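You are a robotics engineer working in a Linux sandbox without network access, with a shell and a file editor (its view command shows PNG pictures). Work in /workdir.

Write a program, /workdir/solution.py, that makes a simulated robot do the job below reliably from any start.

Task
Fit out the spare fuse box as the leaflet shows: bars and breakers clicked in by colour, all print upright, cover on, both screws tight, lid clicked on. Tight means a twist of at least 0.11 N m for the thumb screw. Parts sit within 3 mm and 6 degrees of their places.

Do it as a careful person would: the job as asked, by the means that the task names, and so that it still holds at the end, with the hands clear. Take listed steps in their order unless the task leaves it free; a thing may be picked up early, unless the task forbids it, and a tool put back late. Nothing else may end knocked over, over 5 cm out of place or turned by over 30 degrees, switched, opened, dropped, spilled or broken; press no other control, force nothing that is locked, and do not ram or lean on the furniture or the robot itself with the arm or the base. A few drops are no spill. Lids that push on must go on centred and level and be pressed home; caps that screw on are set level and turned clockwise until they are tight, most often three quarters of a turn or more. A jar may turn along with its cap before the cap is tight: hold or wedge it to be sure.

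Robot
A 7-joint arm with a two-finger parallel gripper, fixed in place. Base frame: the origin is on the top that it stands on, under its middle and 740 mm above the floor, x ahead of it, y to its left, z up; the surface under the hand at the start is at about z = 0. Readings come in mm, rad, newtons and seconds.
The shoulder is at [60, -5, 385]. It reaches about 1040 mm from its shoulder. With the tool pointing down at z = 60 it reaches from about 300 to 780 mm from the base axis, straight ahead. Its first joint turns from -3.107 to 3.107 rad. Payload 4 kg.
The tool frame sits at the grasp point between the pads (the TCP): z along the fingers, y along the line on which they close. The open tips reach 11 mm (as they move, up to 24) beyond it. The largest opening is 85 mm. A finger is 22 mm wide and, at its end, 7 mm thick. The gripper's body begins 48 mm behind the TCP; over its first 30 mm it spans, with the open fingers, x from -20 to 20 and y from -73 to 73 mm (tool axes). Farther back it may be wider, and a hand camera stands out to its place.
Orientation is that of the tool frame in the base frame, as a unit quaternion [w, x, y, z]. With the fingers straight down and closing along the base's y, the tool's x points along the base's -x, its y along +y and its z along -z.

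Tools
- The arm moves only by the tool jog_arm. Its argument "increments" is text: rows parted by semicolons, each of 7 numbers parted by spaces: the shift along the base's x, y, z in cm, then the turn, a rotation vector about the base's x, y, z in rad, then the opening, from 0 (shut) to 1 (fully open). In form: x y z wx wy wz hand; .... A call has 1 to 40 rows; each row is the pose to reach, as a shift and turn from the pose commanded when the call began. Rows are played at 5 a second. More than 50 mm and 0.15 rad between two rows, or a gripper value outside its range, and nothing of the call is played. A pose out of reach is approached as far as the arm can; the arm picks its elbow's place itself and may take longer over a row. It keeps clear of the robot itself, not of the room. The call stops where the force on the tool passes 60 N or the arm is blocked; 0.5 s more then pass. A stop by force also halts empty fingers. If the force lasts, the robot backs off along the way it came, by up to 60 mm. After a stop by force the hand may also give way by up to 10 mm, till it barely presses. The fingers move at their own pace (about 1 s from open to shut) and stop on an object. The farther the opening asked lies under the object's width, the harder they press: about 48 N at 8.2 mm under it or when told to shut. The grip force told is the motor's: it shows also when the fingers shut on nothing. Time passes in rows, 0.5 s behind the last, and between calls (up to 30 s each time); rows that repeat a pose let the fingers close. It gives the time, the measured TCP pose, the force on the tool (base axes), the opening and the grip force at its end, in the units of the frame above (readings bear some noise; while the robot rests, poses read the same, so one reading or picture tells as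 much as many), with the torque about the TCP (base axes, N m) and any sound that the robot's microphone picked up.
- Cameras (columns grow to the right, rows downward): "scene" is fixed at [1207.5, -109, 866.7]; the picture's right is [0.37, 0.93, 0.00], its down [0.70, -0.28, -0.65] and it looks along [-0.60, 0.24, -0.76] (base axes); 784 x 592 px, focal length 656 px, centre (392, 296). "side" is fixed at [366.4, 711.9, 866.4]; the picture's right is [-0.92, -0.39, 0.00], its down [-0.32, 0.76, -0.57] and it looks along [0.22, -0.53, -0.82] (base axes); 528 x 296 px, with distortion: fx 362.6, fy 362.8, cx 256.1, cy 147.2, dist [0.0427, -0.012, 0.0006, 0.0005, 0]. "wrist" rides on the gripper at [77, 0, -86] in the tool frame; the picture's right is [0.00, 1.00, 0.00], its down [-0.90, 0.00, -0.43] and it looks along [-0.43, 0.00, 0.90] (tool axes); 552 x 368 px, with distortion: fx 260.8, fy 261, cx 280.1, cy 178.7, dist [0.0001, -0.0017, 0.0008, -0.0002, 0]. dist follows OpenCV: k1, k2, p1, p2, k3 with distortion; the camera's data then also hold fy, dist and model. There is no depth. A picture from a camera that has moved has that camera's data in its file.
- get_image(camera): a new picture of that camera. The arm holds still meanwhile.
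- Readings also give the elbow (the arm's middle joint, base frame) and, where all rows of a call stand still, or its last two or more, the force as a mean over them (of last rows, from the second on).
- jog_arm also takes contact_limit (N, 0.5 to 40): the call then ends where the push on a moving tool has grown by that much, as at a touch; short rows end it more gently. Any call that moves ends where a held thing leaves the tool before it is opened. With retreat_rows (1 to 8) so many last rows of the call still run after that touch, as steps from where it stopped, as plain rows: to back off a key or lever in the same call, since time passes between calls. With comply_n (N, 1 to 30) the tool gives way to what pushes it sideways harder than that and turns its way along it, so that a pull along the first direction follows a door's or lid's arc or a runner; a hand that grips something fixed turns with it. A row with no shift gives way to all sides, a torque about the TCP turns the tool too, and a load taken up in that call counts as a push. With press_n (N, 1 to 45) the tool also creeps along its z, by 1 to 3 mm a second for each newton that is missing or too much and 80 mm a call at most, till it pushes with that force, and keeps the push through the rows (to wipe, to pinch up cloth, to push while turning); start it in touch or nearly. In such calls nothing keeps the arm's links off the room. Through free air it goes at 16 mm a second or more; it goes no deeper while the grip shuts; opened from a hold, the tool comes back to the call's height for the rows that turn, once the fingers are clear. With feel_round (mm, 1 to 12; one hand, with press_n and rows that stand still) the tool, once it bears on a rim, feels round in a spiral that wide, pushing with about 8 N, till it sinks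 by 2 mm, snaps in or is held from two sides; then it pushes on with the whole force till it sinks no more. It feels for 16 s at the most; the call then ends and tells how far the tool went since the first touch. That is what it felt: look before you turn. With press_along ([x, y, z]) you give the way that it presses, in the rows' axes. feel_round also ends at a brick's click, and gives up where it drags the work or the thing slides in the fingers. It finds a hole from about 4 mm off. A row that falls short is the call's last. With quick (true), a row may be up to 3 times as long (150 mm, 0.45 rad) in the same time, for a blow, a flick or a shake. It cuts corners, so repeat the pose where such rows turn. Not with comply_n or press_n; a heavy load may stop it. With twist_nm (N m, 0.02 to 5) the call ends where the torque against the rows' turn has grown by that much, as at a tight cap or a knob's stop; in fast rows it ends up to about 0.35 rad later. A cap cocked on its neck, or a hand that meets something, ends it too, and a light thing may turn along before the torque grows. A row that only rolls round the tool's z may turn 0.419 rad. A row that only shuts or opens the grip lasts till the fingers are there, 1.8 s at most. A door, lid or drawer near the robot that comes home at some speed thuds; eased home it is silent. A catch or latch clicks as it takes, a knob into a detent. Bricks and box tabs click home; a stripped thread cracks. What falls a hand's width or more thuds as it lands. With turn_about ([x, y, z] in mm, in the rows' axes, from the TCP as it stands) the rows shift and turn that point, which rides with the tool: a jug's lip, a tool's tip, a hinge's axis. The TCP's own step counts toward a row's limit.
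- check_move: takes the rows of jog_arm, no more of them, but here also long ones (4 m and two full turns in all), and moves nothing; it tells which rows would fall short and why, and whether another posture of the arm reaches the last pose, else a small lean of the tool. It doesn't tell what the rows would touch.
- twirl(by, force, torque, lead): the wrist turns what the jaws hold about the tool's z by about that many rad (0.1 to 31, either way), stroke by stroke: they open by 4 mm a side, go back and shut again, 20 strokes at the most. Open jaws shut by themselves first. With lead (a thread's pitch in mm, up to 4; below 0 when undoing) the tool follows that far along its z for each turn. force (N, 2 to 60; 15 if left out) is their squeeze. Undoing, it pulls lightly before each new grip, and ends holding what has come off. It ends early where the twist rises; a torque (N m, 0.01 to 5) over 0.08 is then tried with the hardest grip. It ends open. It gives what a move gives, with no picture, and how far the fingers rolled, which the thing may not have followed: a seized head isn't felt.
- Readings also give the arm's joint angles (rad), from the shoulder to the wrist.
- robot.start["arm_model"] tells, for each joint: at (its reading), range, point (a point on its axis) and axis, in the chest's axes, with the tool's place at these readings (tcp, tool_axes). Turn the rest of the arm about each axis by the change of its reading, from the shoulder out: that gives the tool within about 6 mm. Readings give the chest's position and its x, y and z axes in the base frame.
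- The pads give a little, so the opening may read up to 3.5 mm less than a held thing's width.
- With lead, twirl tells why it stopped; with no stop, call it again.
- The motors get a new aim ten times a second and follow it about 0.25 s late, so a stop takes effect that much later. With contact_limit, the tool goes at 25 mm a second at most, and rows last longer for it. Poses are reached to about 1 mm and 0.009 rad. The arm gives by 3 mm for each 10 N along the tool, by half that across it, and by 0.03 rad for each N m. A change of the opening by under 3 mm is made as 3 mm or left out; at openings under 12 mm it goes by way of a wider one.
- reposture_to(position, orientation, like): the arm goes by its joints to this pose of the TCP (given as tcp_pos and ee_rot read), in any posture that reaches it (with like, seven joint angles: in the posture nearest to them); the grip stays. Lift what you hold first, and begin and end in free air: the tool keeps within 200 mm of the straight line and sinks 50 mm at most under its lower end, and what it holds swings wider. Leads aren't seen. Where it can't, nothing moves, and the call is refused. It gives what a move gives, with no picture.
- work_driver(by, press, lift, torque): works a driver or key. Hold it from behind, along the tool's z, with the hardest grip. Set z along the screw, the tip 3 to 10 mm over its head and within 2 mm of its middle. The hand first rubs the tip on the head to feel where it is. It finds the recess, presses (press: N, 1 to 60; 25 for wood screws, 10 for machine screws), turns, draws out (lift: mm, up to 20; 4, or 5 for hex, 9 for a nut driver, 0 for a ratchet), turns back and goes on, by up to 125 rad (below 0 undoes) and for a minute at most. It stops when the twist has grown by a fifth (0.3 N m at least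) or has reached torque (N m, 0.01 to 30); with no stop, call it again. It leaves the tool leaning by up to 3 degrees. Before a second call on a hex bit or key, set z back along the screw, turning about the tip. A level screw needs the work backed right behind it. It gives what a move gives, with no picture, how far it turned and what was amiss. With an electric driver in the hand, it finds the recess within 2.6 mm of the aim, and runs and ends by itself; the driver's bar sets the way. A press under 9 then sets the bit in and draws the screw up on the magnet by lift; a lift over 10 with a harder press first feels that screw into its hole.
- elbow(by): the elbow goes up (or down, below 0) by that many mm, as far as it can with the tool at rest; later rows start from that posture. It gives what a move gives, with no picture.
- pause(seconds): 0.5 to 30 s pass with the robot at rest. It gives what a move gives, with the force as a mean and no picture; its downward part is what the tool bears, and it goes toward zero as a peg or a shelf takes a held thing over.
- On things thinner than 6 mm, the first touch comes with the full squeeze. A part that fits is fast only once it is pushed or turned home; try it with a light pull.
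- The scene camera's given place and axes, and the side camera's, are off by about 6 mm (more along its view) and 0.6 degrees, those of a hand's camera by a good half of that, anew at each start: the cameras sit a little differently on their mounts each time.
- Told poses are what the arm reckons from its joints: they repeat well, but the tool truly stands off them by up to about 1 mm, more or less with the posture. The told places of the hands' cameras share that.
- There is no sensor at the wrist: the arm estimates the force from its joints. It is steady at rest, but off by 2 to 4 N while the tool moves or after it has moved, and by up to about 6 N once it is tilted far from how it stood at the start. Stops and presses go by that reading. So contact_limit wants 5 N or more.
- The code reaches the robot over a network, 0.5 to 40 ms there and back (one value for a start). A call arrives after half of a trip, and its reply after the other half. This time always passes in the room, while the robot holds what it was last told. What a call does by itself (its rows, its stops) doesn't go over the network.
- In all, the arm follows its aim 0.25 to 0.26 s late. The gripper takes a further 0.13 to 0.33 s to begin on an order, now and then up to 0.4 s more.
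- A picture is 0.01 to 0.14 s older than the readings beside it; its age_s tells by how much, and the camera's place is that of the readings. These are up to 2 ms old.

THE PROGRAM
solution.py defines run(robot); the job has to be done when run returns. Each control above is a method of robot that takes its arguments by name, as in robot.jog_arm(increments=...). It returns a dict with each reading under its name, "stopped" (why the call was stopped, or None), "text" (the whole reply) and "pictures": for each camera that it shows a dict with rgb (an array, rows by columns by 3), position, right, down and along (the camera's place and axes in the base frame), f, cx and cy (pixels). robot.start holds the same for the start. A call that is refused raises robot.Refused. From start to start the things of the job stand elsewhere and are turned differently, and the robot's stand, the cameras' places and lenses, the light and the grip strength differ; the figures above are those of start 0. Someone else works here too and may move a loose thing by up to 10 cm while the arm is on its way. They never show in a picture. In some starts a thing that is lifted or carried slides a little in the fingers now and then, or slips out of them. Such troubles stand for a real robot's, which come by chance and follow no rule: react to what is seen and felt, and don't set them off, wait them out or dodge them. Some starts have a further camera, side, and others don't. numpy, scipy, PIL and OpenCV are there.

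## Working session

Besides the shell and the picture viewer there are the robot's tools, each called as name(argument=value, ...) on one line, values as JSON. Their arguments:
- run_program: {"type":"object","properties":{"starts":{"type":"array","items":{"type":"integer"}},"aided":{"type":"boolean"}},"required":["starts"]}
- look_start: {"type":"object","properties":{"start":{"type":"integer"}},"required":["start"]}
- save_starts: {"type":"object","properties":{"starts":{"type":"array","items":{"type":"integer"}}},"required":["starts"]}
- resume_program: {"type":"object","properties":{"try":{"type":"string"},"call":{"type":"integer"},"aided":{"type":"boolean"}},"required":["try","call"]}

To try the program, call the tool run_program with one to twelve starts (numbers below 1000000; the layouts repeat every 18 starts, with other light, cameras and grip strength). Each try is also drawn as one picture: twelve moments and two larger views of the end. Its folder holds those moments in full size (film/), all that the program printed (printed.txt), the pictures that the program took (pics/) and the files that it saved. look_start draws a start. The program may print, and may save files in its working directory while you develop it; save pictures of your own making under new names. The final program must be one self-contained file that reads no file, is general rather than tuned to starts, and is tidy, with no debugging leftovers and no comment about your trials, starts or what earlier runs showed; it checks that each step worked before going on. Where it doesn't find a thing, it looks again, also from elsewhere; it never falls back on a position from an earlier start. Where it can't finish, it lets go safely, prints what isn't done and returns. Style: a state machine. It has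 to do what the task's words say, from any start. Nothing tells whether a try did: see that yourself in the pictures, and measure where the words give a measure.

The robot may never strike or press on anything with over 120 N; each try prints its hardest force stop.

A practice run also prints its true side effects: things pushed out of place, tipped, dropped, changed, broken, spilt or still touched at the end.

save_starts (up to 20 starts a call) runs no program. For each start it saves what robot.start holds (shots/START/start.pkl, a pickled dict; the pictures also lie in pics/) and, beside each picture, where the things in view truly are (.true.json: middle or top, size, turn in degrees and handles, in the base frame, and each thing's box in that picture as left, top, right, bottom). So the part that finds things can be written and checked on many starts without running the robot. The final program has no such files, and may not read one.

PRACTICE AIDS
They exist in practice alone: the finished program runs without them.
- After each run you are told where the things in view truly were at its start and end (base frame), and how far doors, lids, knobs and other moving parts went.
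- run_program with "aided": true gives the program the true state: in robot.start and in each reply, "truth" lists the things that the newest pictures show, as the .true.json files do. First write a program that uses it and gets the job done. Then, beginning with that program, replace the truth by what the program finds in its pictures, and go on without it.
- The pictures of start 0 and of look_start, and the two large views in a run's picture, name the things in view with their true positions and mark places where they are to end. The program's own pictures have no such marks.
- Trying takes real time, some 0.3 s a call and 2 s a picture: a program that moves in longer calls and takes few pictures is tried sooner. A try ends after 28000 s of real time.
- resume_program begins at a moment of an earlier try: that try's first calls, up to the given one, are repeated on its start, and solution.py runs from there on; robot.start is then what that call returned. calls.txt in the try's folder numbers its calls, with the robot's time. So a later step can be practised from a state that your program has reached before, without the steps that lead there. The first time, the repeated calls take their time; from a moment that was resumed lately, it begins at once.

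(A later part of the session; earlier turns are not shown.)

```bash
cd /workdir; cat > tools_list.py <<'E'
import json,glob,pickle,sys
for s in range(18):
    try: d=pickle.load(open(f'shots/{s}/start.pkl','rb'))
    except: continue
    T={}
    for f in glob.glob(f'shots/{s}/pics/*.true.json'):
        for t in json.load(open(f))['things']:
            T[(t['name'],tuple(t['centre']))]=t
    print('==',s,d['tcp_pos'],d['ee_rot'],d['joint angles'],d['chest position'],{c:(p['rgb'].shape,round(p['f']),p['position'].tolist()) for c,p in d['pictures'].items()})
    for k,t in sorted(T.items()):
        print('   ',t['name'],t['centre'],t.get('size'),t.get('yaw'),t.get('tilt'),t.get('foot_top_z'))
E
python3 tools_list.py
```

```text
== 0 [508.0, -192.9, 329.3] [0.0, 0.0, 1.0, 0.0] [-0.003, 0.534, 0.651, 1.487, -0.333, 1.232, -2.442] [0.1, 0.1, 384.7] {'scene': ((592, 784, 3), 656, [1207.5, -109.0, 866.7]), 'wrist': ((368, 552, 3), 261, [432.2, -193.7, 416.7]), 'side': ((296, 528, 3), 363, [366.4, 711.9, 866.4])}
    blue neutral bar [713.0, 95.0, 16.0] [56.0, 12.0, 23.0] 120.0 90 [10.0, 22.0]
    fuse box cover [813.0, -49.0, 36.0] [248.0, 148.0, 52.0] 135.0 0 [10.0, 62.0]
    fuse box leaflet [352.0, -85.0, 133.0] [420.0, 193.0, 265.0] 132.0 0 [0.0, 265.0]
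    green earth bar [565.0, 254.0, 16.0] [56.0, 12.0, 23.0] -98.0 90 [10.0, 22.0]
    six amp breaker [320.0, 342.0, 48.0] [18.0, 80.0, 75.0] 135.0 0 [10.0, 85.0]
    smoked lid [706.0, -196.0, 20.0] [141.0, 60.0, 20.0] -32.0 0 [10.0, 30.0]
    spare fuse box [529.0, 89.0, 39.0] [260.0, 170.0, 59.0] -41.0 0 [10.0, 69.0]
    ten amp breaker [416.0, 246.0, 48.0] [18.0, 80.0, 75.0] 135.0 0 [10.0, 85.0]
    thirty-two amp breaker [387.0, 433.0, 48.0] [18.0, 80.0, 75.0] 135.0 0 [10.0, 85.0]
    thumb screw [289.0, 178.0, 20.0] [20.0, 20.0, 29.0] 143.0 90 [10.0, 30.0]
    thumb screw [308.0, 226.0, 27.0] [20.0, 20.0, 29.0] 135.0 0 [12.0, 41.0]
    twenty amp breaker [435.0, 385.0, 48.0] [18.0, 80.0, 75.0] 135.0 0 [10.0, 85.0]
    twenty-five amp breaker [368.0, 294.0, 48.0] [18.0, 80.0, 75.0] 135.0 0 [10.0, 85.0]
    wide main switch module [630.0, 189.0, 28.0] [36.0, 80.0, 75.0] 50.0 90 [10.0, 46.0]
    yellow t-shirt [630.0, -475.0, 22.0] None None None None
== 1 [471.7, -268.9, 358.8] [-0.001, 0.001, 1.0, 0.0] [-0.318, 0.485, 0.422, 1.405, -0.199, 1.293, -2.393] [0.0, -0.0, 384.7] {'scene': ((592, 784, 3), 621, [1192.6, 114.1, 908.1]), 'wrist': ((368, 552, 3), 261, [394.5, -268.9, 445.7]), 'side': ((296, 528, 3), 300, [368.8, 659.4, 907.8])}
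    blue neutral bar [761.0, 130.0, 16.0] [56.0, 12.0, 23.0] -54.0 90 [10.0, 22.0]
    fuse box cover [862.0, -83.0, 36.0] [248.0, 148.0, 52.0] 135.0 0 [10.0, 62.0]
    fuse box leaflet [390.0, -135.0, 133.0] [420.0, 193.0, 265.0] 141.0 0 [0.0, 265.0]
    green earth bar [647.0, 217.0, 16.0] [56.0, 12.0, 23.0] 94.0 90 [10.0, 22.0]
    six amp breaker [367.0, 304.0, 48.0] [18.0, 80.0, 75.0] 135.0 0 [10.0, 85.0]
    smoked lid [754.0, -217.0, 20.0] [141.0, 60.0, 20.0] -22.0 0 [10.0, 30.0]
    spare fuse box [593.0, 56.0, 39.0] [260.0, 170.0, 59.0] 135.0 0 [10.0, 69.0]
    ten amp breaker [463.0, 209.0, 48.0] [18.0, 80.0, 75.0] 135.0 0 [10.0, 85.0]
    thirty-two amp breaker [434.0, 396.0, 48.0] [18.0, 80.0, 75.0] 135.0 0 [10.0, 85.0]
    thumb screw [276.0, 114.0, 10.0] [20.0, 20.0, 29.0] 163.0 90 [0.0, 20.0]
    thumb screw [404.0, 96.0, 20.0] [20.0, 20.0, 29.0] 146.0 90 [10.0, 30.0]
    twenty amp breaker [481.0, 349.0, 48.0] [18.0, 80.0, 75.0] 135.0 0 [10.0, 85.0]
    twenty-five amp breaker [415.0, 257.0, 48.0] [18.0, 80.0, 75.0] 135.0 0 [10.0, 85.0]
    wide main switch module [378.0, 450.0, 26.0] [36.0, 80.0, 75.0] 135.0 81 [0.0, 52.0]
== 3 [422.4, 99.3, 276.5] [0.001, 0.001, 1.0, 0.0] [-0.374, 0.464, -0.88, 1.915, 0.436, 0.963, 2.429] [0.1, 0.0, 384.7] {'scene': ((592, 784, 3), 723, [1442.1, -216.9, 765.6]), 'wrist': ((368, 552, 3), 261, [346.0, 98.7, 363.4]), 'side': ((296, 528, 3), 400, [598.4, 686.4, 1245.1])}
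    blue neutral bar [806.0, -78.0, 16.0] [56.0, 12.0, 23.0] 72.0 90 [10.0, 22.0]
    fuse box board [605.0, -60.0, 13.0] [840.0, 310.0, 26.0] 135.0 0 [0.0, 26.0]
    fuse box cover [911.0, -287.0, 36.0] [248.0, 148.0, 52.0] 137.0 0 [10.0, 62.0]
    fuse box leaflet [437.0, -311.0, 133.0] [420.0, 193.0, 265.0] 134.0 0 [0.0, 265.0]
    green earth bar [643.0, 91.0, 16.0] [56.0, 12.0, 23.0] 143.0 90 [10.0, 22.0]
    six amp breaker [356.0, 165.0, 48.0] [18.0, 80.0, 75.0] 135.0 0 [10.0, 85.0]
    smoked lid [704.0, -290.0, 20.0] [141.0, 60.0, 20.0] -58.0 0 [10.0, 30.0]
    spare fuse box [601.0, -75.0, 39.0] [260.0, 170.0, 59.0] -47.0 0 [10.0, 69.0]
    ten amp breaker [451.0, 69.0, 48.0] [18.0, 80.0, 75.0] 135.0 0 [10.0, 85.0]
    thirty-two amp breaker [423.0, 256.0, 48.0] [18.0, 80.0, 75.0] 135.0 0 [10.0, 85.0]
    thumb screw [300.0, -27.0, 10.0] [20.0, 20.0, 29.0] -38.0 90 [0.0, 20.0]
    thumb screw [441.0, 4.0, 20.0] [20.0, 20.0, 29.0] 130.0 90 [10.0, 30.0]
    twenty amp breaker [470.0, 209.0, 48.0] [18.0, 80.0, 75.0] 135.0 0 [10.0, 85.0]
    twenty-five amp breaker [404.0, 117.0, 48.0] [18.0, 80.0, 75.0] 135.0 0 [10.0, 85.0]
    wide main switch module [582.0, 153.0, 28.0] [36.0, 80.0, 75.0] 36.0 90 [10.0, 46.0]
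== 4 [308.6, 357.9, 263.0] [0.001, 0.001, 1.0, 0.0] [0.833, 0.466, -0.183, 1.759, 0.103, 0.925, 2.082] [0.0, 0.1, 384.8] {'scene': ((592, 784, 3), 802, [659.8, 815.7, 708.5]), 'wrist': ((368, 552, 3), 261, [231.6, 359.2, 350.2]), 'side': ((296, 528, 3), 399, [1454.4, 15.2, 636.9])}
    blue neutral bar [745.0, 31.0, 10.0] [56.0, 12.0, 23.0] 133.0 129 [-2.0, 22.0]
    fuse box cover [853.0, -196.0, 36.0] [248.0, 148.0, 52.0] -34.0 0 [10.0, 62.0]
    green earth bar [595.0, 164.0, 16.0] [56.0, 12.0, 23.0] 152.0 90 [10.0, 22.0]
    six amp breaker [320.0, 200.0, 48.0] [18.0, 80.0, 75.0] 135.0 0 [10.0, 85.0]
    smoked lid [711.0, -324.0, 20.0] [141.0, 60.0, 20.0] 68.0 0 [10.0, 30.0]
    spare fuse box [547.0, -11.0, 39.0] [260.0, 170.0, 59.0] -39.0 0 [10.0, 69.0]
    ten amp breaker [416.0, 105.0, 48.0] [18.0, 80.0, 75.0] 135.0 0 [10.0, 85.0]
    thirty-two amp breaker [387.0, 291.0, 48.0] [18.0, 80.0, 75.0] 135.0 0 [10.0, 85.0]
    thumb screw [262.0, 42.0, 10.0] [20.0, 20.0, 29.0] 87.0 90 [0.0, 20.0]
    thumb screw [339.0, 54.0, 27.0] [20.0, 20.0, 29.0] 135.0 0 [12.0, 41.0]
    twenty amp breaker [435.0, 244.0, 48.0] [18.0, 80.0, 75.0] 135.0 0 [10.0, 85.0]
    twenty-five amp breaker [368.0, 152.0, 48.0] [18.0, 80.0, 75.0] 135.0 0 [10.0, 85.0]
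    wide main switch module [474.0, 177.0, 28.0] [36.0, 80.0, 75.0] -55.0 90 [10.0, 46.0]
== 5 [518.7, -160.5, 289.8] [0.0, -0.001, 1.0, 0.001] [0.103, 0.588, 0.71, 1.564, -0.41, 1.143, -2.443] [-0.1, 0.1, 384.8] {'scene': ((592, 784, 3), 631, [638.4, 653.6, 908.8]), 'wrist': ((368, 552, 3), 261, [442.4, -160.1, 376.8]), 'side': ((296, 528, 3), 384, [1469.0, -163.3, 656.8])}
    blue neutral bar [754.0, 125.0, 16.0] [56.0, 12.0, 23.0] -1.0 90 [10.0, 22.0]
    fuse box board [640.0, 46.0, 13.0] [840.0, 310.0, 26.0] 135.0 0 [0.0, 26.0]
    fuse box cover [884.0, -120.0, 36.0] [248.0, 148.0, 52.0] 135.0 0 [10.0, 62.0]
    fuse box leaflet [470.0, -171.0, 133.0] [420.0, 193.0, 265.0] 136.0 0 [0.0, 265.0]
    green earth bar [671.0, 148.0, 16.0] [56.0, 12.0, 23.0] -19.0 90 [10.0, 22.0]
    six amp breaker [391.0, 271.0, 48.0] [18.0, 80.0, 75.0] 135.0 0 [10.0, 85.0]
    smoked lid [771.0, -205.0, 20.0] [141.0, 60.0, 20.0] 135.0 0 [10.0, 30.0]
    spare fuse box [615.0, 21.0, 39.0] [260.0, 170.0, 59.0] 135.0 0 [10.0, 69.0]
    ten amp breaker [486.0, 175.0, 48.0] [18.0, 80.0, 75.0] 135.0 0 [10.0, 85.0]
    thirty-two amp breaker [458.0, 362.0, 48.0] [18.0, 80.0, 75.0] 135.0 0 [10.0, 85.0]
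    thumb screw [331.0, 75.0, 10.0] [20.0, 20.0, 29.0] 31.0 90 [-4.0, 24.0]
    thumb screw [379.0, 156.0, 27.0] [20.0, 20.0, 29.0] 135.0 0 [12.0, 41.0]
    twenty amp breaker [506.0, 315.0, 48.0] [18.0, 80.0, 75.0] 135.0 0 [10.0, 85.0]
    twenty-five amp breaker [439.0, 223.0, 48.0] [18.0, 80.0, 75.0] 135.0 0 [10.0, 85.0]
    wide main switch module [562.0, 258.0, 48.0] [36.0, 80.0, 75.0] 135.0 0 [10.0, 85.0]
== 6 [535.1, 92.2, 359.3] [0.0, 0.001, 1.0, 0.0] [-0.387, 0.672, -1.058, 1.398, 0.581, 1.403, 2.471] [-0.1, 0.1, 384.9] {'scene': ((592, 784, 3), 668, [1331.1, -196.8, 761.7]), 'wrist': ((368, 552, 3), 261, [459.1, 92.1, 446.0]), 'side': ((296, 528, 3), 400, [541.1, 1065.1, 973.2])}
    blue neutral bar [716.0, 17.0, 16.0] [56.0, 12.0, 23.0] -118.0 90 [10.0, 22.0]
    fuse box board [569.0, -25.0, 13.0] [840.0, 310.0, 26.0] 135.0 0 [0.0, 26.0]
    fuse box cover [864.0, -209.0, 36.0] [248.0, 148.0, 52.0] -46.0 0 [10.0, 62.0]
    green earth bar [636.0, 106.0, 16.0] [56.0, 12.0, 23.0] -54.0 90 [10.0, 22.0]
    six amp breaker [320.0, 200.0, 48.0] [18.0, 80.0, 75.0] 135.0 0 [10.0, 85.0]
    smoked lid [712.0, -327.0, 20.0] [141.0, 60.0, 20.0] 135.0 0 [10.0, 30.0]
    spare fuse box [544.0, -49.0, 39.0] [260.0, 170.0, 59.0] 135.0 0 [10.0, 69.0]
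    ten amp breaker [416.0, 105.0, 48.0] [18.0, 80.0, 75.0] 135.0 0 [10.0, 85.0]
    thirty-two amp breaker [387.0, 291.0, 48.0] [18.0, 80.0, 75.0] 135.0 0 [10.0, 85.0]
    thumb screw [371.0, 53.0, 20.0] [20.0, 20.0, 29.0] -175.0 90 [10.0, 30.0]
    twenty amp breaker [435.0, 244.0, 48.0] [18.0, 80.0, 75.0] 135.0 0 [10.0, 85.0]
    twenty-five amp breaker [368.0, 152.0, 48.0] [18.0, 80.0, 75.0] 135.0 0 [10.0, 85.0]
    wide main switch module [294.0, 311.0, 26.0] [36.0, 80.0, 75.0] 135.0 87 [0.0, 51.0]
== 7 [554.2, 62.0, 343.7] [0.001, -0.001, 1.0, -0.002] [-0.44, 0.733, -1.086, 1.381, 0.648, 1.405, 2.506] [0.1, 0.0, 384.8] {'scene': ((592, 784, 3), 708, [1264.0, -105.1, 860.9]), 'wrist': ((368, 552, 3), 261, [476.6, 63.0, 430.7]), 'side': ((296, 528, 3), 400, [586.4, 837.5, 860.6])}
    blue neutral bar [671.0, 118.0, 16.0] [56.0, 12.0, 23.0] -122.0 90 [10.0, 22.0]
    fuse box board [569.0, 46.0, 13.0] [840.0, 310.0, 26.0] 135.0 0 [0.0, 26.0]
    fuse box cover [813.0, -120.0, 36.0] [248.0, 148.0, 52.0] 135.0 0 [10.0, 62.0]
    fuse box leaflet [347.0, -169.0, 133.0] [420.0, 193.0, 265.0] 137.0 0 [0.0, 265.0]
    green earth bar [644.0, 193.0, 15.0] [56.0, 12.0, 23.0] 50.0 92 [0.0, 30.0]
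    six amp breaker [320.0, 271.0, 48.0] [18.0, 80.0, 75.0] 135.0 0 [10.0, 85.0]
    smoked lid [700.0, -249.0, 20.0] [141.0, 60.0, 20.0] 103.0 0 [10.0, 30.0]
    spare fuse box [544.0, 21.0, 39.0] [260.0, 170.0, 59.0] 135.0 0 [10.0, 69.0]
    ten amp breaker [416.0, 175.0, 48.0] [18.0, 80.0, 75.0] 135.0 0 [10.0, 85.0]
    thirty-two amp breaker [387.0, 362.0, 48.0] [18.0, 80.0, 75.0] 135.0 0 [10.0, 85.0]
    thumb screw [308.0, 156.0, 27.0] [20.0, 20.0, 29.0] 135.0 0 [12.0, 41.0]
    thumb screw [411.0, 115.0, 20.0] [20.0, 20.0, 29.0] 78.0 90 [10.0, 30.0]
    twenty amp breaker [435.0, 315.0, 48.0] [18.0, 80.0, 75.0] 135.0 0 [10.0, 85.0]
    twenty-five amp breaker [368.0, 223.0, 48.0] [18.0, 80.0, 75.0] 135.0 0 [10.0, 85.0]
    wide main switch module [335.0, 422.0, 26.0] [36.0, 80.0, 75.0] 135.0 85 [0.0, 52.0]
== 8 [541.8, -40.4, 349.1] [0.0, 0.0, 1.0, 0.0] [0.443, 0.555, 0.873, 1.468, -0.431, 1.318, -2.677] [0.0, 0.1, 385.0] {'scene': ((592, 784, 3), 658, [567.4, 702.8, 864.7]), 'wrist': ((368, 552, 3), 261, [465.9, -39.8, 436.5]), 'side': ((296, 528, 3), 400, [1478.1, -109.5, 1124.6])}
    blue neutral bar [682.0, 114.0, 16.0] [56.0, 12.0, 23.0] -6.0 90 [10.0, 22.0]
    fuse box board [569.0, 46.0, 13.0] [840.0, 310.0, 26.0] 135.0 0 [0.0, 26.0]
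    fuse box cover [813.0, -120.0, 36.0] [248.0, 148.0, 52.0] 135.0 0 [10.0, 62.0]
    fuse box leaflet [395.0, -174.0, 133.0] [420.0, 193.0, 265.0] 137.0 0 [0.0, 265.0]
    green earth bar [601.0, 201.0, 16.0] [56.0, 12.0, 23.0] 104.0 90 [10.0, 22.0]
    six amp breaker [320.0, 271.0, 48.0] [18.0, 80.0, 75.0] 135.0 0 [10.0, 85.0]
    smoked lid [700.0, -205.0, 20.0] [141.0, 60.0, 20.0] 135.0 0 [10.0, 30.0]
    spare fuse box [544.0, 21.0, 39.0] [260.0, 170.0, 59.0] 135.0 0 [10.0, 69.0]
    ten amp breaker [416.0, 175.0, 48.0] [18.0, 80.0, 75.0] 135.0 0 [10.0, 85.0]
    thirty-two amp breaker [387.0, 362.0, 48.0] [18.0, 80.0, 75.0] 135.0 0 [10.0, 85.0]
    thumb screw [281.0, 98.0, 10.0] [20.0, 20.0, 29.0] 117.0 90 [0.0, 20.0]
    thumb screw [321.0, 101.0, 20.0] [20.0, 20.0, 29.0] -46.0 90 [10.0, 30.0]
    twenty amp breaker [435.0, 315.0, 48.0] [18.0, 80.0, 75.0] 135.0 0 [10.0, 85.0]
    twenty-five amp breaker [368.0, 223.0, 48.0] [18.0, 80.0, 75.0] 135.0 0 [10.0, 85.0]
    wide main switch module [544.0, 249.0, 28.0] [36.0, 80.0, 75.0] -1.0 90 [10.0, 46.0]
== 9 [465.9, 250.2, 259.3] [0.0, 0.0, 1.0, 0.0] [0.3, 0.579, -0.386, 1.616, 0.248, 0.997, 2.375] [-0.0, -0.1, 385.0] {'scene': ((592, 784, 3), 813, [472.4, 1054.3, 997.3]), 'wrist': ((368, 552, 3), 261, [390.3, 250.2, 346.6]), 'side': ((296, 528, 3), 367, [1490.0, -44.4, 781.9])}
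    blue neutral bar [748.0, 57.0, 16.0] [56.0, 12.0, 23.0] -72.0 90 [10.0, 22.0]
    fuse box board [640.0, 48.0, 13.0] [840.0, 310.0, 26.0] 135.0 0 [0.0, 26.0]
    fuse box cover [948.0, -164.0, 36.0] [248.0, 148.0, 52.0] 141.0 0 [10.0, 62.0]
    green earth bar [665.0, 168.0, 16.0] [56.0, 12.0, 23.0] -168.0 90 [10.0, 22.0]
    six amp breaker [391.0, 272.0, 48.0] [18.0, 80.0, 75.0] 135.0 0 [10.0, 85.0]
    smoked lid [823.0, -278.0, 20.0] [141.0, 60.0, 20.0] -74.0 0 [10.0, 30.0]
    spare fuse box [615.0, 23.0, 39.0] [260.0, 170.0, 59.0] 135.0 0 [10.0, 69.0]
    ten amp breaker [486.0, 177.0, 48.0] [18.0, 80.0, 75.0] 135.0 0 [10.0, 85.0]
    thirty-two amp breaker [458.0, 364.0, 48.0] [18.0, 80.0, 75.0] 135.0 0 [10.0, 85.0]
    thumb screw [332.0, 95.0, 10.0] [20.0, 20.0, 29.0] 161.0 90 [0.0, 20.0]
    thumb screw [430.0, 101.0, 20.0] [20.0, 20.0, 29.0] -139.0 90 [10.0, 30.0]
    twenty amp breaker [505.0, 316.0, 48.0] [18.0, 80.0, 75.0] 135.0 0 [10.0, 85.0]
    twenty-five amp breaker [439.0, 224.0, 48.0] [18.0, 80.0, 75.0] 135.0 0 [10.0, 85.0]
    wide main switch module [564.0, 271.0, 28.0] [36.0, 80.0, 75.0] -17.0 90 [10.0, 46.0]
== 10 [478.9, -257.0, 359.3] [0.0, 0.0, 1.0, 0.0] [-0.272, 0.487, 0.45, 1.408, -0.213, 1.295, -2.407] [-0.0, -0.0, 384.8] {'scene': ((592, 784, 3), 681, [273.8, 695.1, 734.9]), 'wrist': ((368, 552, 3), 261, [402.9, -256.8, 446.4]), 'side': ((296, 528, 3), 400, [1614.3, -195.5, 945.3])}
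    blue neutral bar [728.0, 77.0, 16.0] [56.0, 12.0, 23.0] -98.0 90 [10.0, 22.0]
    fuse box cover [849.0, -156.0, 36.0] [248.0, 148.0, 52.0] 135.0 0 [10.0, 62.0]
    fuse box leaflet [465.0, -246.0, 133.0] [420.0, 193.0, 265.0] 140.0 0 [0.0, 265.0]
    green earth bar [639.0, 200.0, 13.0] [56.0, 12.0, 23.0] 123.0 124 [-2.0, 29.0]
    six amp breaker [356.0, 235.0, 48.0] [18.0, 80.0, 75.0] 135.0 0 [10.0, 85.0]
    smoked lid [707.0, -222.0, 20.0] [141.0, 60.0, 20.0] -46.0 0 [10.0, 30.0]
    spare fuse box [580.0, -14.0, 39.0] [260.0, 170.0, 59.0] 135.0 0 [10.0, 69.0]
    ten amp breaker [451.0, 140.0, 48.0] [18.0, 80.0, 75.0] 135.0 0 [10.0, 85.0]
    thirty-two amp breaker [423.0, 327.0, 48.0] [18.0, 80.0, 75.0] 135.0 0 [10.0, 85.0]
    thumb screw [307.0, 43.0, 10.0] [20.0, 20.0, 29.0] -160.0 90 [-4.0, 24.0]
    thumb screw [393.0, 26.0, 20.0] [20.0, 20.0, 29.0] -86.0 90 [8.0, 32.0]
    twenty amp breaker [470.0, 279.0, 48.0] [18.0, 80.0, 75.0] 135.0 0 [10.0, 85.0]
    twenty-five amp breaker [404.0, 187.0, 48.0] [18.0, 80.0, 75.0] 135.0 0 [10.0, 85.0]
    wide main switch module [260.0, 227.0, 28.0] [36.0, 80.0, 75.0] 150.0 90 [10.0, 46.0]
== 11 [379.1, 229.1, 317.7] [0.0, 0.0, 1.0, 0.0] [0.36, 0.319, -0.339, 1.801, 0.12, 1.042, 2.398] [-0.0, 0.0, 384.8] {'scene': ((592, 784, 3), 678, [1189.9, 1.3, 859.1]), 'wrist': ((368, 552, 3), 261, [302.3, 228.1, 405.1]), 'side': ((296, 528, 3), 314, [455.2, 679.7, 858.9])}
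    blue neutral bar [658.0, 93.0, 16.0] [56.0, 12.0, 23.0] -130.0 90 [10.0, 22.0]
    fuse box board [569.0, 46.0, 13.0] [840.0, 310.0, 26.0] 135.0 0 [0.0, 26.0]
    fuse box cover [813.0, -120.0, 36.0] [248.0, 148.0, 52.0] 135.0 0 [10.0, 62.0]
    green earth bar [518.0, 232.0, 16.0] [56.0, 12.0, 23.0] -105.0 90 [10.0, 22.0]
    six amp breaker [320.0, 271.0, 48.0] [18.0, 80.0, 75.0] 135.0 0 [10.0, 85.0]
    smoked lid [700.0, -205.0, 20.0] [141.0, 60.0, 20.0] 135.0 0 [10.0, 30.0]
    spare fuse box [544.0, 21.0, 39.0] [260.0, 170.0, 59.0] 135.0 0 [10.0, 69.0]
    ten amp breaker [416.0, 175.0, 48.0] [18.0, 80.0, 75.0] 135.0 0 [10.0, 85.0]
    thirty-two amp breaker [387.0, 362.0, 48.0] [18.0, 80.0, 75.0] 135.0 0 [10.0, 85.0]
    thumb screw [235.0, 70.0, 10.0] [20.0, 20.0, 29.0] 20.0 90 [-4.0, 24.0]
    thumb screw [353.0, 87.0, 20.0] [20.0, 20.0, 29.0] -11.0 90 [10.0, 30.0]
    twenty amp breaker [435.0, 315.0, 48.0] [18.0, 80.0, 75.0] 135.0 0 [10.0, 85.0]
    twenty-five amp breaker [368.0, 223.0, 48.0] [18.0, 80.0, 75.0] 135.0 0 [10.0, 85.0]
    wide main switch module [326.0, 371.0, 28.0] [36.0, 80.0, 75.0] 132.0 90 [10.0, 46.0]
== 12 [449.3, 98.3, 357.4] [0.001, 0.0, 1.0, 0.0] [-0.548, 0.545, -1.223, 1.679, 0.531, 1.3, 2.363] [-0.2, -0.1, 384.8] {'scene': ((592, 784, 3), 748, [1234.2, 42.2, 888.3]), 'wrist': ((368, 552, 3), 261, [373.0, 97.7, 444.3]), 'side': ((296, 528, 3), 400, [398.5, 861.4, 1155.7])}
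    blue neutral bar [710.0, 121.0, 16.0] [56.0, 12.0, 23.0] 152.0 90 [10.0, 22.0]
    fuse box board [569.0, 46.0, 13.0] [840.0, 310.0, 26.0] 135.0 0 [0.0, 26.0]
    fuse box cover [813.0, -120.0, 36.0] [248.0, 148.0, 52.0] 135.0 0 [10.0, 62.0]
    fuse box leaflet [436.0, -205.0, 133.0] [420.0, 193.0, 265.0] 135.0 0 [0.0, 265.0]
    green earth bar [573.0, 166.0, 16.0] [56.0, 12.0, 23.0] 153.0 90 [10.0, 22.0]
    six amp breaker [320.0, 271.0, 48.0] [18.0, 80.0, 75.0] 135.0 0 [10.0, 85.0]
    smoked lid [646.0, -196.0, 20.0] [141.0, 60.0, 20.0] 137.0 0 [10.0, 30.0]
    spare fuse box [544.0, 21.0, 39.0] [260.0, 170.0, 59.0] 135.0 0 [10.0, 69.0]
    ten amp breaker [416.0, 175.0, 48.0] [18.0, 80.0, 75.0] 135.0 0 [10.0, 85.0]
    thirty-two amp breaker [387.0, 362.0, 48.0] [18.0, 80.0, 75.0] 135.0 0 [10.0, 85.0]
    thumb screw [308.0, 156.0, 27.0] [20.0, 20.0, 29.0] 135.0 0 [12.0, 41.0]
    thumb screw [339.0, 125.0, 27.0] [20.0, 20.0, 29.0] 135.0 0 [12.0, 41.0]
    twenty amp breaker [435.0, 315.0, 48.0] [18.0, 80.0, 75.0] 135.0 0 [10.0, 85.0]
    twenty-five amp breaker [368.0, 223.0, 48.0] [18.0, 80.0, 75.0] 135.0 0 [10.0, 85.0]
    wide main switch module [504.0, 235.0, 28.0] [36.0, 80.0, 75.0] -127.0 90 [10.0, 46.0]
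== 13 [542.4, 38.7, 259.9] [0.001, 0.001, 1.0, 0.001] [-0.508, 0.808, -1.051, 1.578, 0.738, 1.196, 2.449] [-0.1, 0.1, 384.8] {'scene': ((592, 784, 3), 775, [1391.2, 6.8, 770.9]), 'wrist': ((368, 552, 3), 261, [465.4, 37.6, 347.0]), 'side': ((296, 528, 3), 370, [207.2, 707.1, 770.6])}
    blue neutral bar [723.0, 145.0, 16.0] [56.0, 12.0, 23.0] 79.0 90 [10.0, 22.0]
    fuse box board [605.0, 81.0, 13.0] [840.0, 310.0, 26.0] 135.0 0 [0.0, 26.0]
    fuse box cover [849.0, -85.0, 36.0] [248.0, 148.0, 52.0] 135.0 0 [10.0, 62.0]
    fuse box leaflet [380.0, -132.0, 133.0] [420.0, 193.0, 265.0] 143.0 0 [0.0, 265.0]
    green earth bar [616.0, 178.0, 16.0] [56.0, 12.0, 23.0] -61.0 90 [10.0, 22.0]
    six amp breaker [356.0, 306.0, 48.0] [18.0, 80.0, 75.0] 135.0 0 [10.0, 85.0]
    smoked lid [735.0, -170.0, 20.0] [141.0, 60.0, 20.0] 135.0 0 [10.0, 30.0]
    spare fuse box [580.0, 57.0, 39.0] [260.0, 170.0, 59.0] 135.0 0 [10.0, 69.0]
    ten amp breaker [451.0, 211.0, 48.0] [18.0, 80.0, 75.0] 135.0 0 [10.0, 85.0]
    thirty-two amp breaker [423.0, 397.0, 48.0] [18.0, 80.0, 75.0] 135.0 0 [10.0, 85.0]
    thumb screw [344.0, 191.0, 27.0] [20.0, 20.0, 29.0] 135.0 0 [12.0, 41.0]
    thumb screw [444.0, 137.0, 20.0] [20.0, 20.0, 29.0] -46.0 90 [10.0, 30.0]
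    twenty amp breaker [470.0, 350.0, 48.0] [18.0, 80.0, 75.0] 135.0 0 [10.0, 85.0]
    twenty-five amp breaker [404.0, 258.0, 48.0] [18.0, 80.0, 75.0] 135.0 0 [10.0, 85.0]
    wide main switch module [570.0, 278.0, 28.0] [36.0, 80.0, 75.0] 20.0 90 [10.0, 46.0]
== 14 [500.4, 96.1, 293.9] [0.0, -0.001, 1.0, 0.0] [-0.358, 0.62, -0.911, 1.644, 0.529, 1.145, 2.452] [0.1, 0.1, 384.8] {'scene': ((592, 784, 3), 690, [1311.7, -260.9, 707.7]), 'wrist': ((368, 552, 3), 261, [423.6, 95.5, 380.8]), 'side': ((296, 528, 3), 400, [410.6, 797.4, 707.3])}
    blue neutral bar [702.0, 137.0, 14.0] [56.0, 12.0, 23.0] -38.0 56 [0.0, 27.0]
    fuse box board [569.0, 46.0, 13.0] [840.0, 310.0, 26.0] 135.0 0 [0.0, 26.0]
    fuse box cover [813.0, -120.0, 36.0] [248.0, 148.0, 52.0] 135.0 0 [10.0, 62.0]
    fuse box leaflet [383.0, -183.0, 133.0] [420.0, 193.0, 265.0] 134.0 0 [0.0, 265.0]
    green earth bar [594.0, 165.0, 16.0] [56.0, 12.0, 23.0] 22.0 90 [10.0, 22.0]
    six amp breaker [320.0, 271.0, 48.0] [18.0, 80.0, 75.0] 135.0 0 [10.0, 85.0]
    smoked lid [654.0, -175.0, 20.0] [141.0, 60.0, 20.0] -58.0 0 [10.0, 30.0]
    spare fuse box [527.0, 32.0, 39.0] [260.0, 170.0, 59.0] 141.0 0 [10.0, 69.0]
    ten amp breaker [416.0, 175.0, 48.0] [18.0, 80.0, 75.0] 135.0 0 [10.0, 85.0]
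    thirty-two amp breaker [387.0, 362.0, 48.0] [18.0, 80.0, 75.0] 135.0 0 [10.0, 85.0]
    thumb screw [269.0, 90.0, 10.0] [20.0, 20.0, 29.0] -112.0 90 [0.0, 20.0]
    thumb screw [308.0, 156.0, 27.0] [20.0, 20.0, 29.0] 135.0 0 [12.0, 41.0]
    twenty amp breaker [435.0, 315.0, 48.0] [18.0, 80.0, 75.0] 135.0 0 [10.0, 85.0]
    twenty-five amp breaker [368.0, 223.0, 48.0] [18.0, 80.0, 75.0] 135.0 0 [10.0, 85.0]
    wide main switch module [557.0, 236.0, 28.0] [36.0, 80.0, 75.0] 133.0 90 [10.0, 46.0]
== 15 [406.5, 278.7, 258.7] [0.0, 0.0, 1.0, 0.0] [0.546, 0.49, -0.185, 1.735, 0.108, 0.925, 2.367] [-0.1, 0.1, 384.8] {'scene': ((592, 784, 3), 731, [1363.4, -95.0, 725.4]), 'wrist': ((368, 552, 3), 261, [329.0, 279.3, 345.8]), 'side': ((296, 528, 3), 400, [555.0, 1202.7, 925.3])}
    blue neutral bar [722.0, 129.0, 16.0] [56.0, 12.0, 23.0] -132.0 90 [10.0, 22.0]
    fuse box board [569.0, 117.0, 13.0] [840.0, 310.0, 26.0] 135.0 0 [0.0, 26.0]
    fuse box cover [813.0, -49.0, 36.0] [248.0, 148.0, 52.0] 135.0 0 [10.0, 62.0]
    fuse box leaflet [374.0, -118.0, 133.0] [420.0, 193.0, 265.0] 141.0 0 [0.0, 265.0]
    green earth bar [601.0, 231.0, 16.0] [56.0, 12.0, 23.0] -88.0 90 [10.0, 22.0]
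    six amp breaker [320.0, 342.0, 48.0] [18.0, 80.0, 75.0] 135.0 0 [10.0, 85.0]
    smoked lid [736.0, -210.0, 20.0] [141.0, 60.0, 20.0] 126.0 0 [10.0, 30.0]
    spare fuse box [544.0, 92.0, 39.0] [260.0, 170.0, 59.0] 135.0 0 [10.0, 69.0]
    ten amp breaker [416.0, 246.0, 48.0] [18.0, 80.0, 75.0] 135.0 0 [10.0, 85.0]
    thirty-two amp breaker [387.0, 433.0, 48.0] [18.0, 80.0, 75.0] 135.0 0 [10.0, 85.0]
    thumb screw [263.0, 163.0, 10.0] [20.0, 20.0, 29.0] -133.0 90 [-2.0, 22.0]
    thumb screw [337.0, 160.0, 20.0] [20.0, 20.0, 29.0] 137.0 90 [10.0, 30.0]
    twenty amp breaker [435.0, 385.0, 48.0] [18.0, 80.0, 75.0] 135.0 0 [10.0, 85.0]
    twenty-five amp breaker [368.0, 293.0, 48.0] [18.0, 80.0, 75.0] 135.0 0 [10.0, 85.0]
    wide main switch module [513.0, 315.0, 28.0] [36.0, 80.0, 75.0] -112.0 90 [10.0, 46.0]
== 16 [562.1, 48.5, 277.7] [0.001, 0.0, 1.0, 0.0] [-0.45, 0.805, -1.019, 1.475, 0.702, 1.255, 2.491] [-0.0, -0.2, 384.8] {'scene': ((592, 784, 3), 689, [1334.9, 44.8, 846.2]), 'wrist': ((368, 552, 3), 261, [485.1, 49.3, 364.6]), 'side': ((296, 528, 3), 400, [380.4, 901.4, 1237.0])}
    blue neutral bar [732.0, 46.0, 22.0] [56.0, 12.0, 23.0] 135.0 0 [10.0, 33.0]
    fuse box board [569.0, 46.0, 13.0] [840.0, 310.0, 26.0] 135.0 0 [0.0, 26.0]
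    fuse box cover [813.0, -120.0, 36.0] [248.0, 148.0, 52.0] 135.0 0 [10.0, 62.0]
    fuse box leaflet [371.0, -142.0, 133.0] [420.0, 193.0, 265.0] 132.0 0 [0.0, 265.0]
    green earth bar [583.0, 170.0, 16.0] [56.0, 12.0, 23.0] -124.0 90 [10.0, 22.0]
    six amp breaker [320.0, 271.0, 48.0] [18.0, 80.0, 75.0] 135.0 0 [10.0, 85.0]
    smoked lid [755.0, -278.0, 20.0] [141.0, 60.0, 20.0] 144.0 0 [10.0, 30.0]
    spare fuse box [544.0, 21.0, 39.0] [260.0, 170.0, 59.0] 135.0 0 [10.0, 69.0]
    ten amp breaker [416.0, 175.0, 48.0] [18.0, 80.0, 75.0] 135.0 0 [10.0, 85.0]
    thirty-two amp breaker [387.0, 362.0, 48.0] [18.0, 80.0, 75.0] 135.0 0 [10.0, 85.0]
    thumb screw [285.0, 129.0, 20.0] [20.0, 20.0, 29.0] -91.0 90 [10.0, 30.0]
    thumb screw [373.0, 105.0, 20.0] [20.0, 20.0, 29.0] -153.0 90 [10.0, 30.0]
    twenty amp breaker [435.0, 315.0, 48.0] [18.0, 80.0, 75.0] 135.0 0 [10.0, 85.0]
    twenty-five amp breaker [368.0, 223.0, 48.0] [18.0, 80.0, 75.0] 135.0 0 [10.0, 85.0]
    wide main switch module [251.0, 321.0, 28.0] [36.0, 80.0, 75.0] 135.0 80 [0.0, 56.0]
== 17 [542.5, -33.3, 358.5] [0.0, 0.0, 1.0, 0.0] [0.431, 0.534, 0.827, 1.449, -0.396, 1.332, -2.723] [-0.1, -0.1, 384.7] {'scene': ((592, 784, 3), 653, [1227.8, -175.2, 883.7]), 'wrist': ((368, 552, 3), 261, [466.4, -33.8, 445.6]), 'side': ((296, 528, 3), 342, [445.5, 489.6, 885.4])}
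    blue neutral bar [714.0, -51.0, 16.0] [56.0, 12.0, 23.0] -79.0 90 [10.0, 22.0]
    fuse box board [605.0, -60.0, 13.0] [840.0, 310.0, 26.0] 135.0 0 [0.0, 26.0]
    fuse box cover [849.0, -226.0, 36.0] [248.0, 148.0, 52.0] 135.0 0 [10.0, 62.0]
    fuse box leaflet [411.0, -278.0, 133.0] [420.0, 193.0, 265.0] 132.0 0 [0.0, 265.0]
    green earth bar [679.0, 93.0, 14.0] [56.0, 12.0, 23.0] 93.0 105 [-2.0, 29.0]
    six amp breaker [356.0, 165.0, 48.0] [18.0, 80.0, 75.0] 135.0 0 [10.0, 85.0]
    smoked lid [735.0, -311.0, 20.0] [141.0, 60.0, 20.0] 135.0 0 [10.0, 30.0]
    spare fuse box [580.0, -85.0, 39.0] [260.0, 170.0, 59.0] 135.0 0 [10.0, 69.0]
    ten amp breaker [451.0, 69.0, 48.0] [18.0, 80.0, 75.0] 135.0 0 [10.0, 85.0]
    thirty-two amp breaker [423.0, 256.0, 48.0] [18.0, 80.0, 75.0] 135.0 0 [10.0, 85.0]
    thumb screw [319.0, 4.0, 12.0] [20.0, 20.0, 29.0] -39.0 97 [-3.0, 26.0]
    thumb screw [351.0, -6.0, 20.0] [20.0, 20.0, 29.0] 124.0 90 [10.0, 30.0]
    twenty amp breaker [470.0, 209.0, 48.0] [18.0, 80.0, 75.0] 135.0 0 [10.0, 85.0]
    twenty-five amp breaker [404.0, 117.0, 48.0] [18.0, 80.0, 75.0] 135.0 0 [10.0, 85.0]
    wide main switch module [527.0, 152.0, 48.0] [36.0, 80.0, 75.0] 135.0 0 [10.0, 85.0]
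```

```bash
cd /workdir; mkdir -p v; python3 -c "
import cv2,numpy as np,pickle
S=[s for s in range(18) if s!=2]
for g in range(0,17,6):
    ims=[]
    for s in S[g:g+6]:
        d=pickle.load(open(f'shots/{s}/start.pkl','rb'))
        im=d['pictures']['scene']['rgb'][:,:,::-1].copy()
        h,w=im.shape[:2]
        k=min(660/w,500/h)
        im=cv2.resize(im,None,fx=k,fy=k,interpolation=cv2.INTER_AREA)
        c=np.zeros((500,660,3),np.uint8); c[:im.shape[0],:im.shape[1]]=im
        cv2.putText(c,str(s),(5,30),0,1,(0,0,255),2)
        ims.append(c)
    while len(ims)<6: ims.append(np.zeros((500,660,3),np.uint8))
    cv2.imwrite(f'v/sheet{g//6}.png',np.vstack([np.hstack(ims[:3]),np.hstack(ims[3:])]))
d=pickle.load(open(f'shots/0/start.pkl','rb'))
im=d['pictures']['scene']['rgb'][:,:,::-1]
cv2.imwrite('v/a.png',cv2.resize(im[50:592,40:560],None,fx=3,fy=3,interpolation=cv2.INTER_CUBIC))
"
```

```text
(no output)
```

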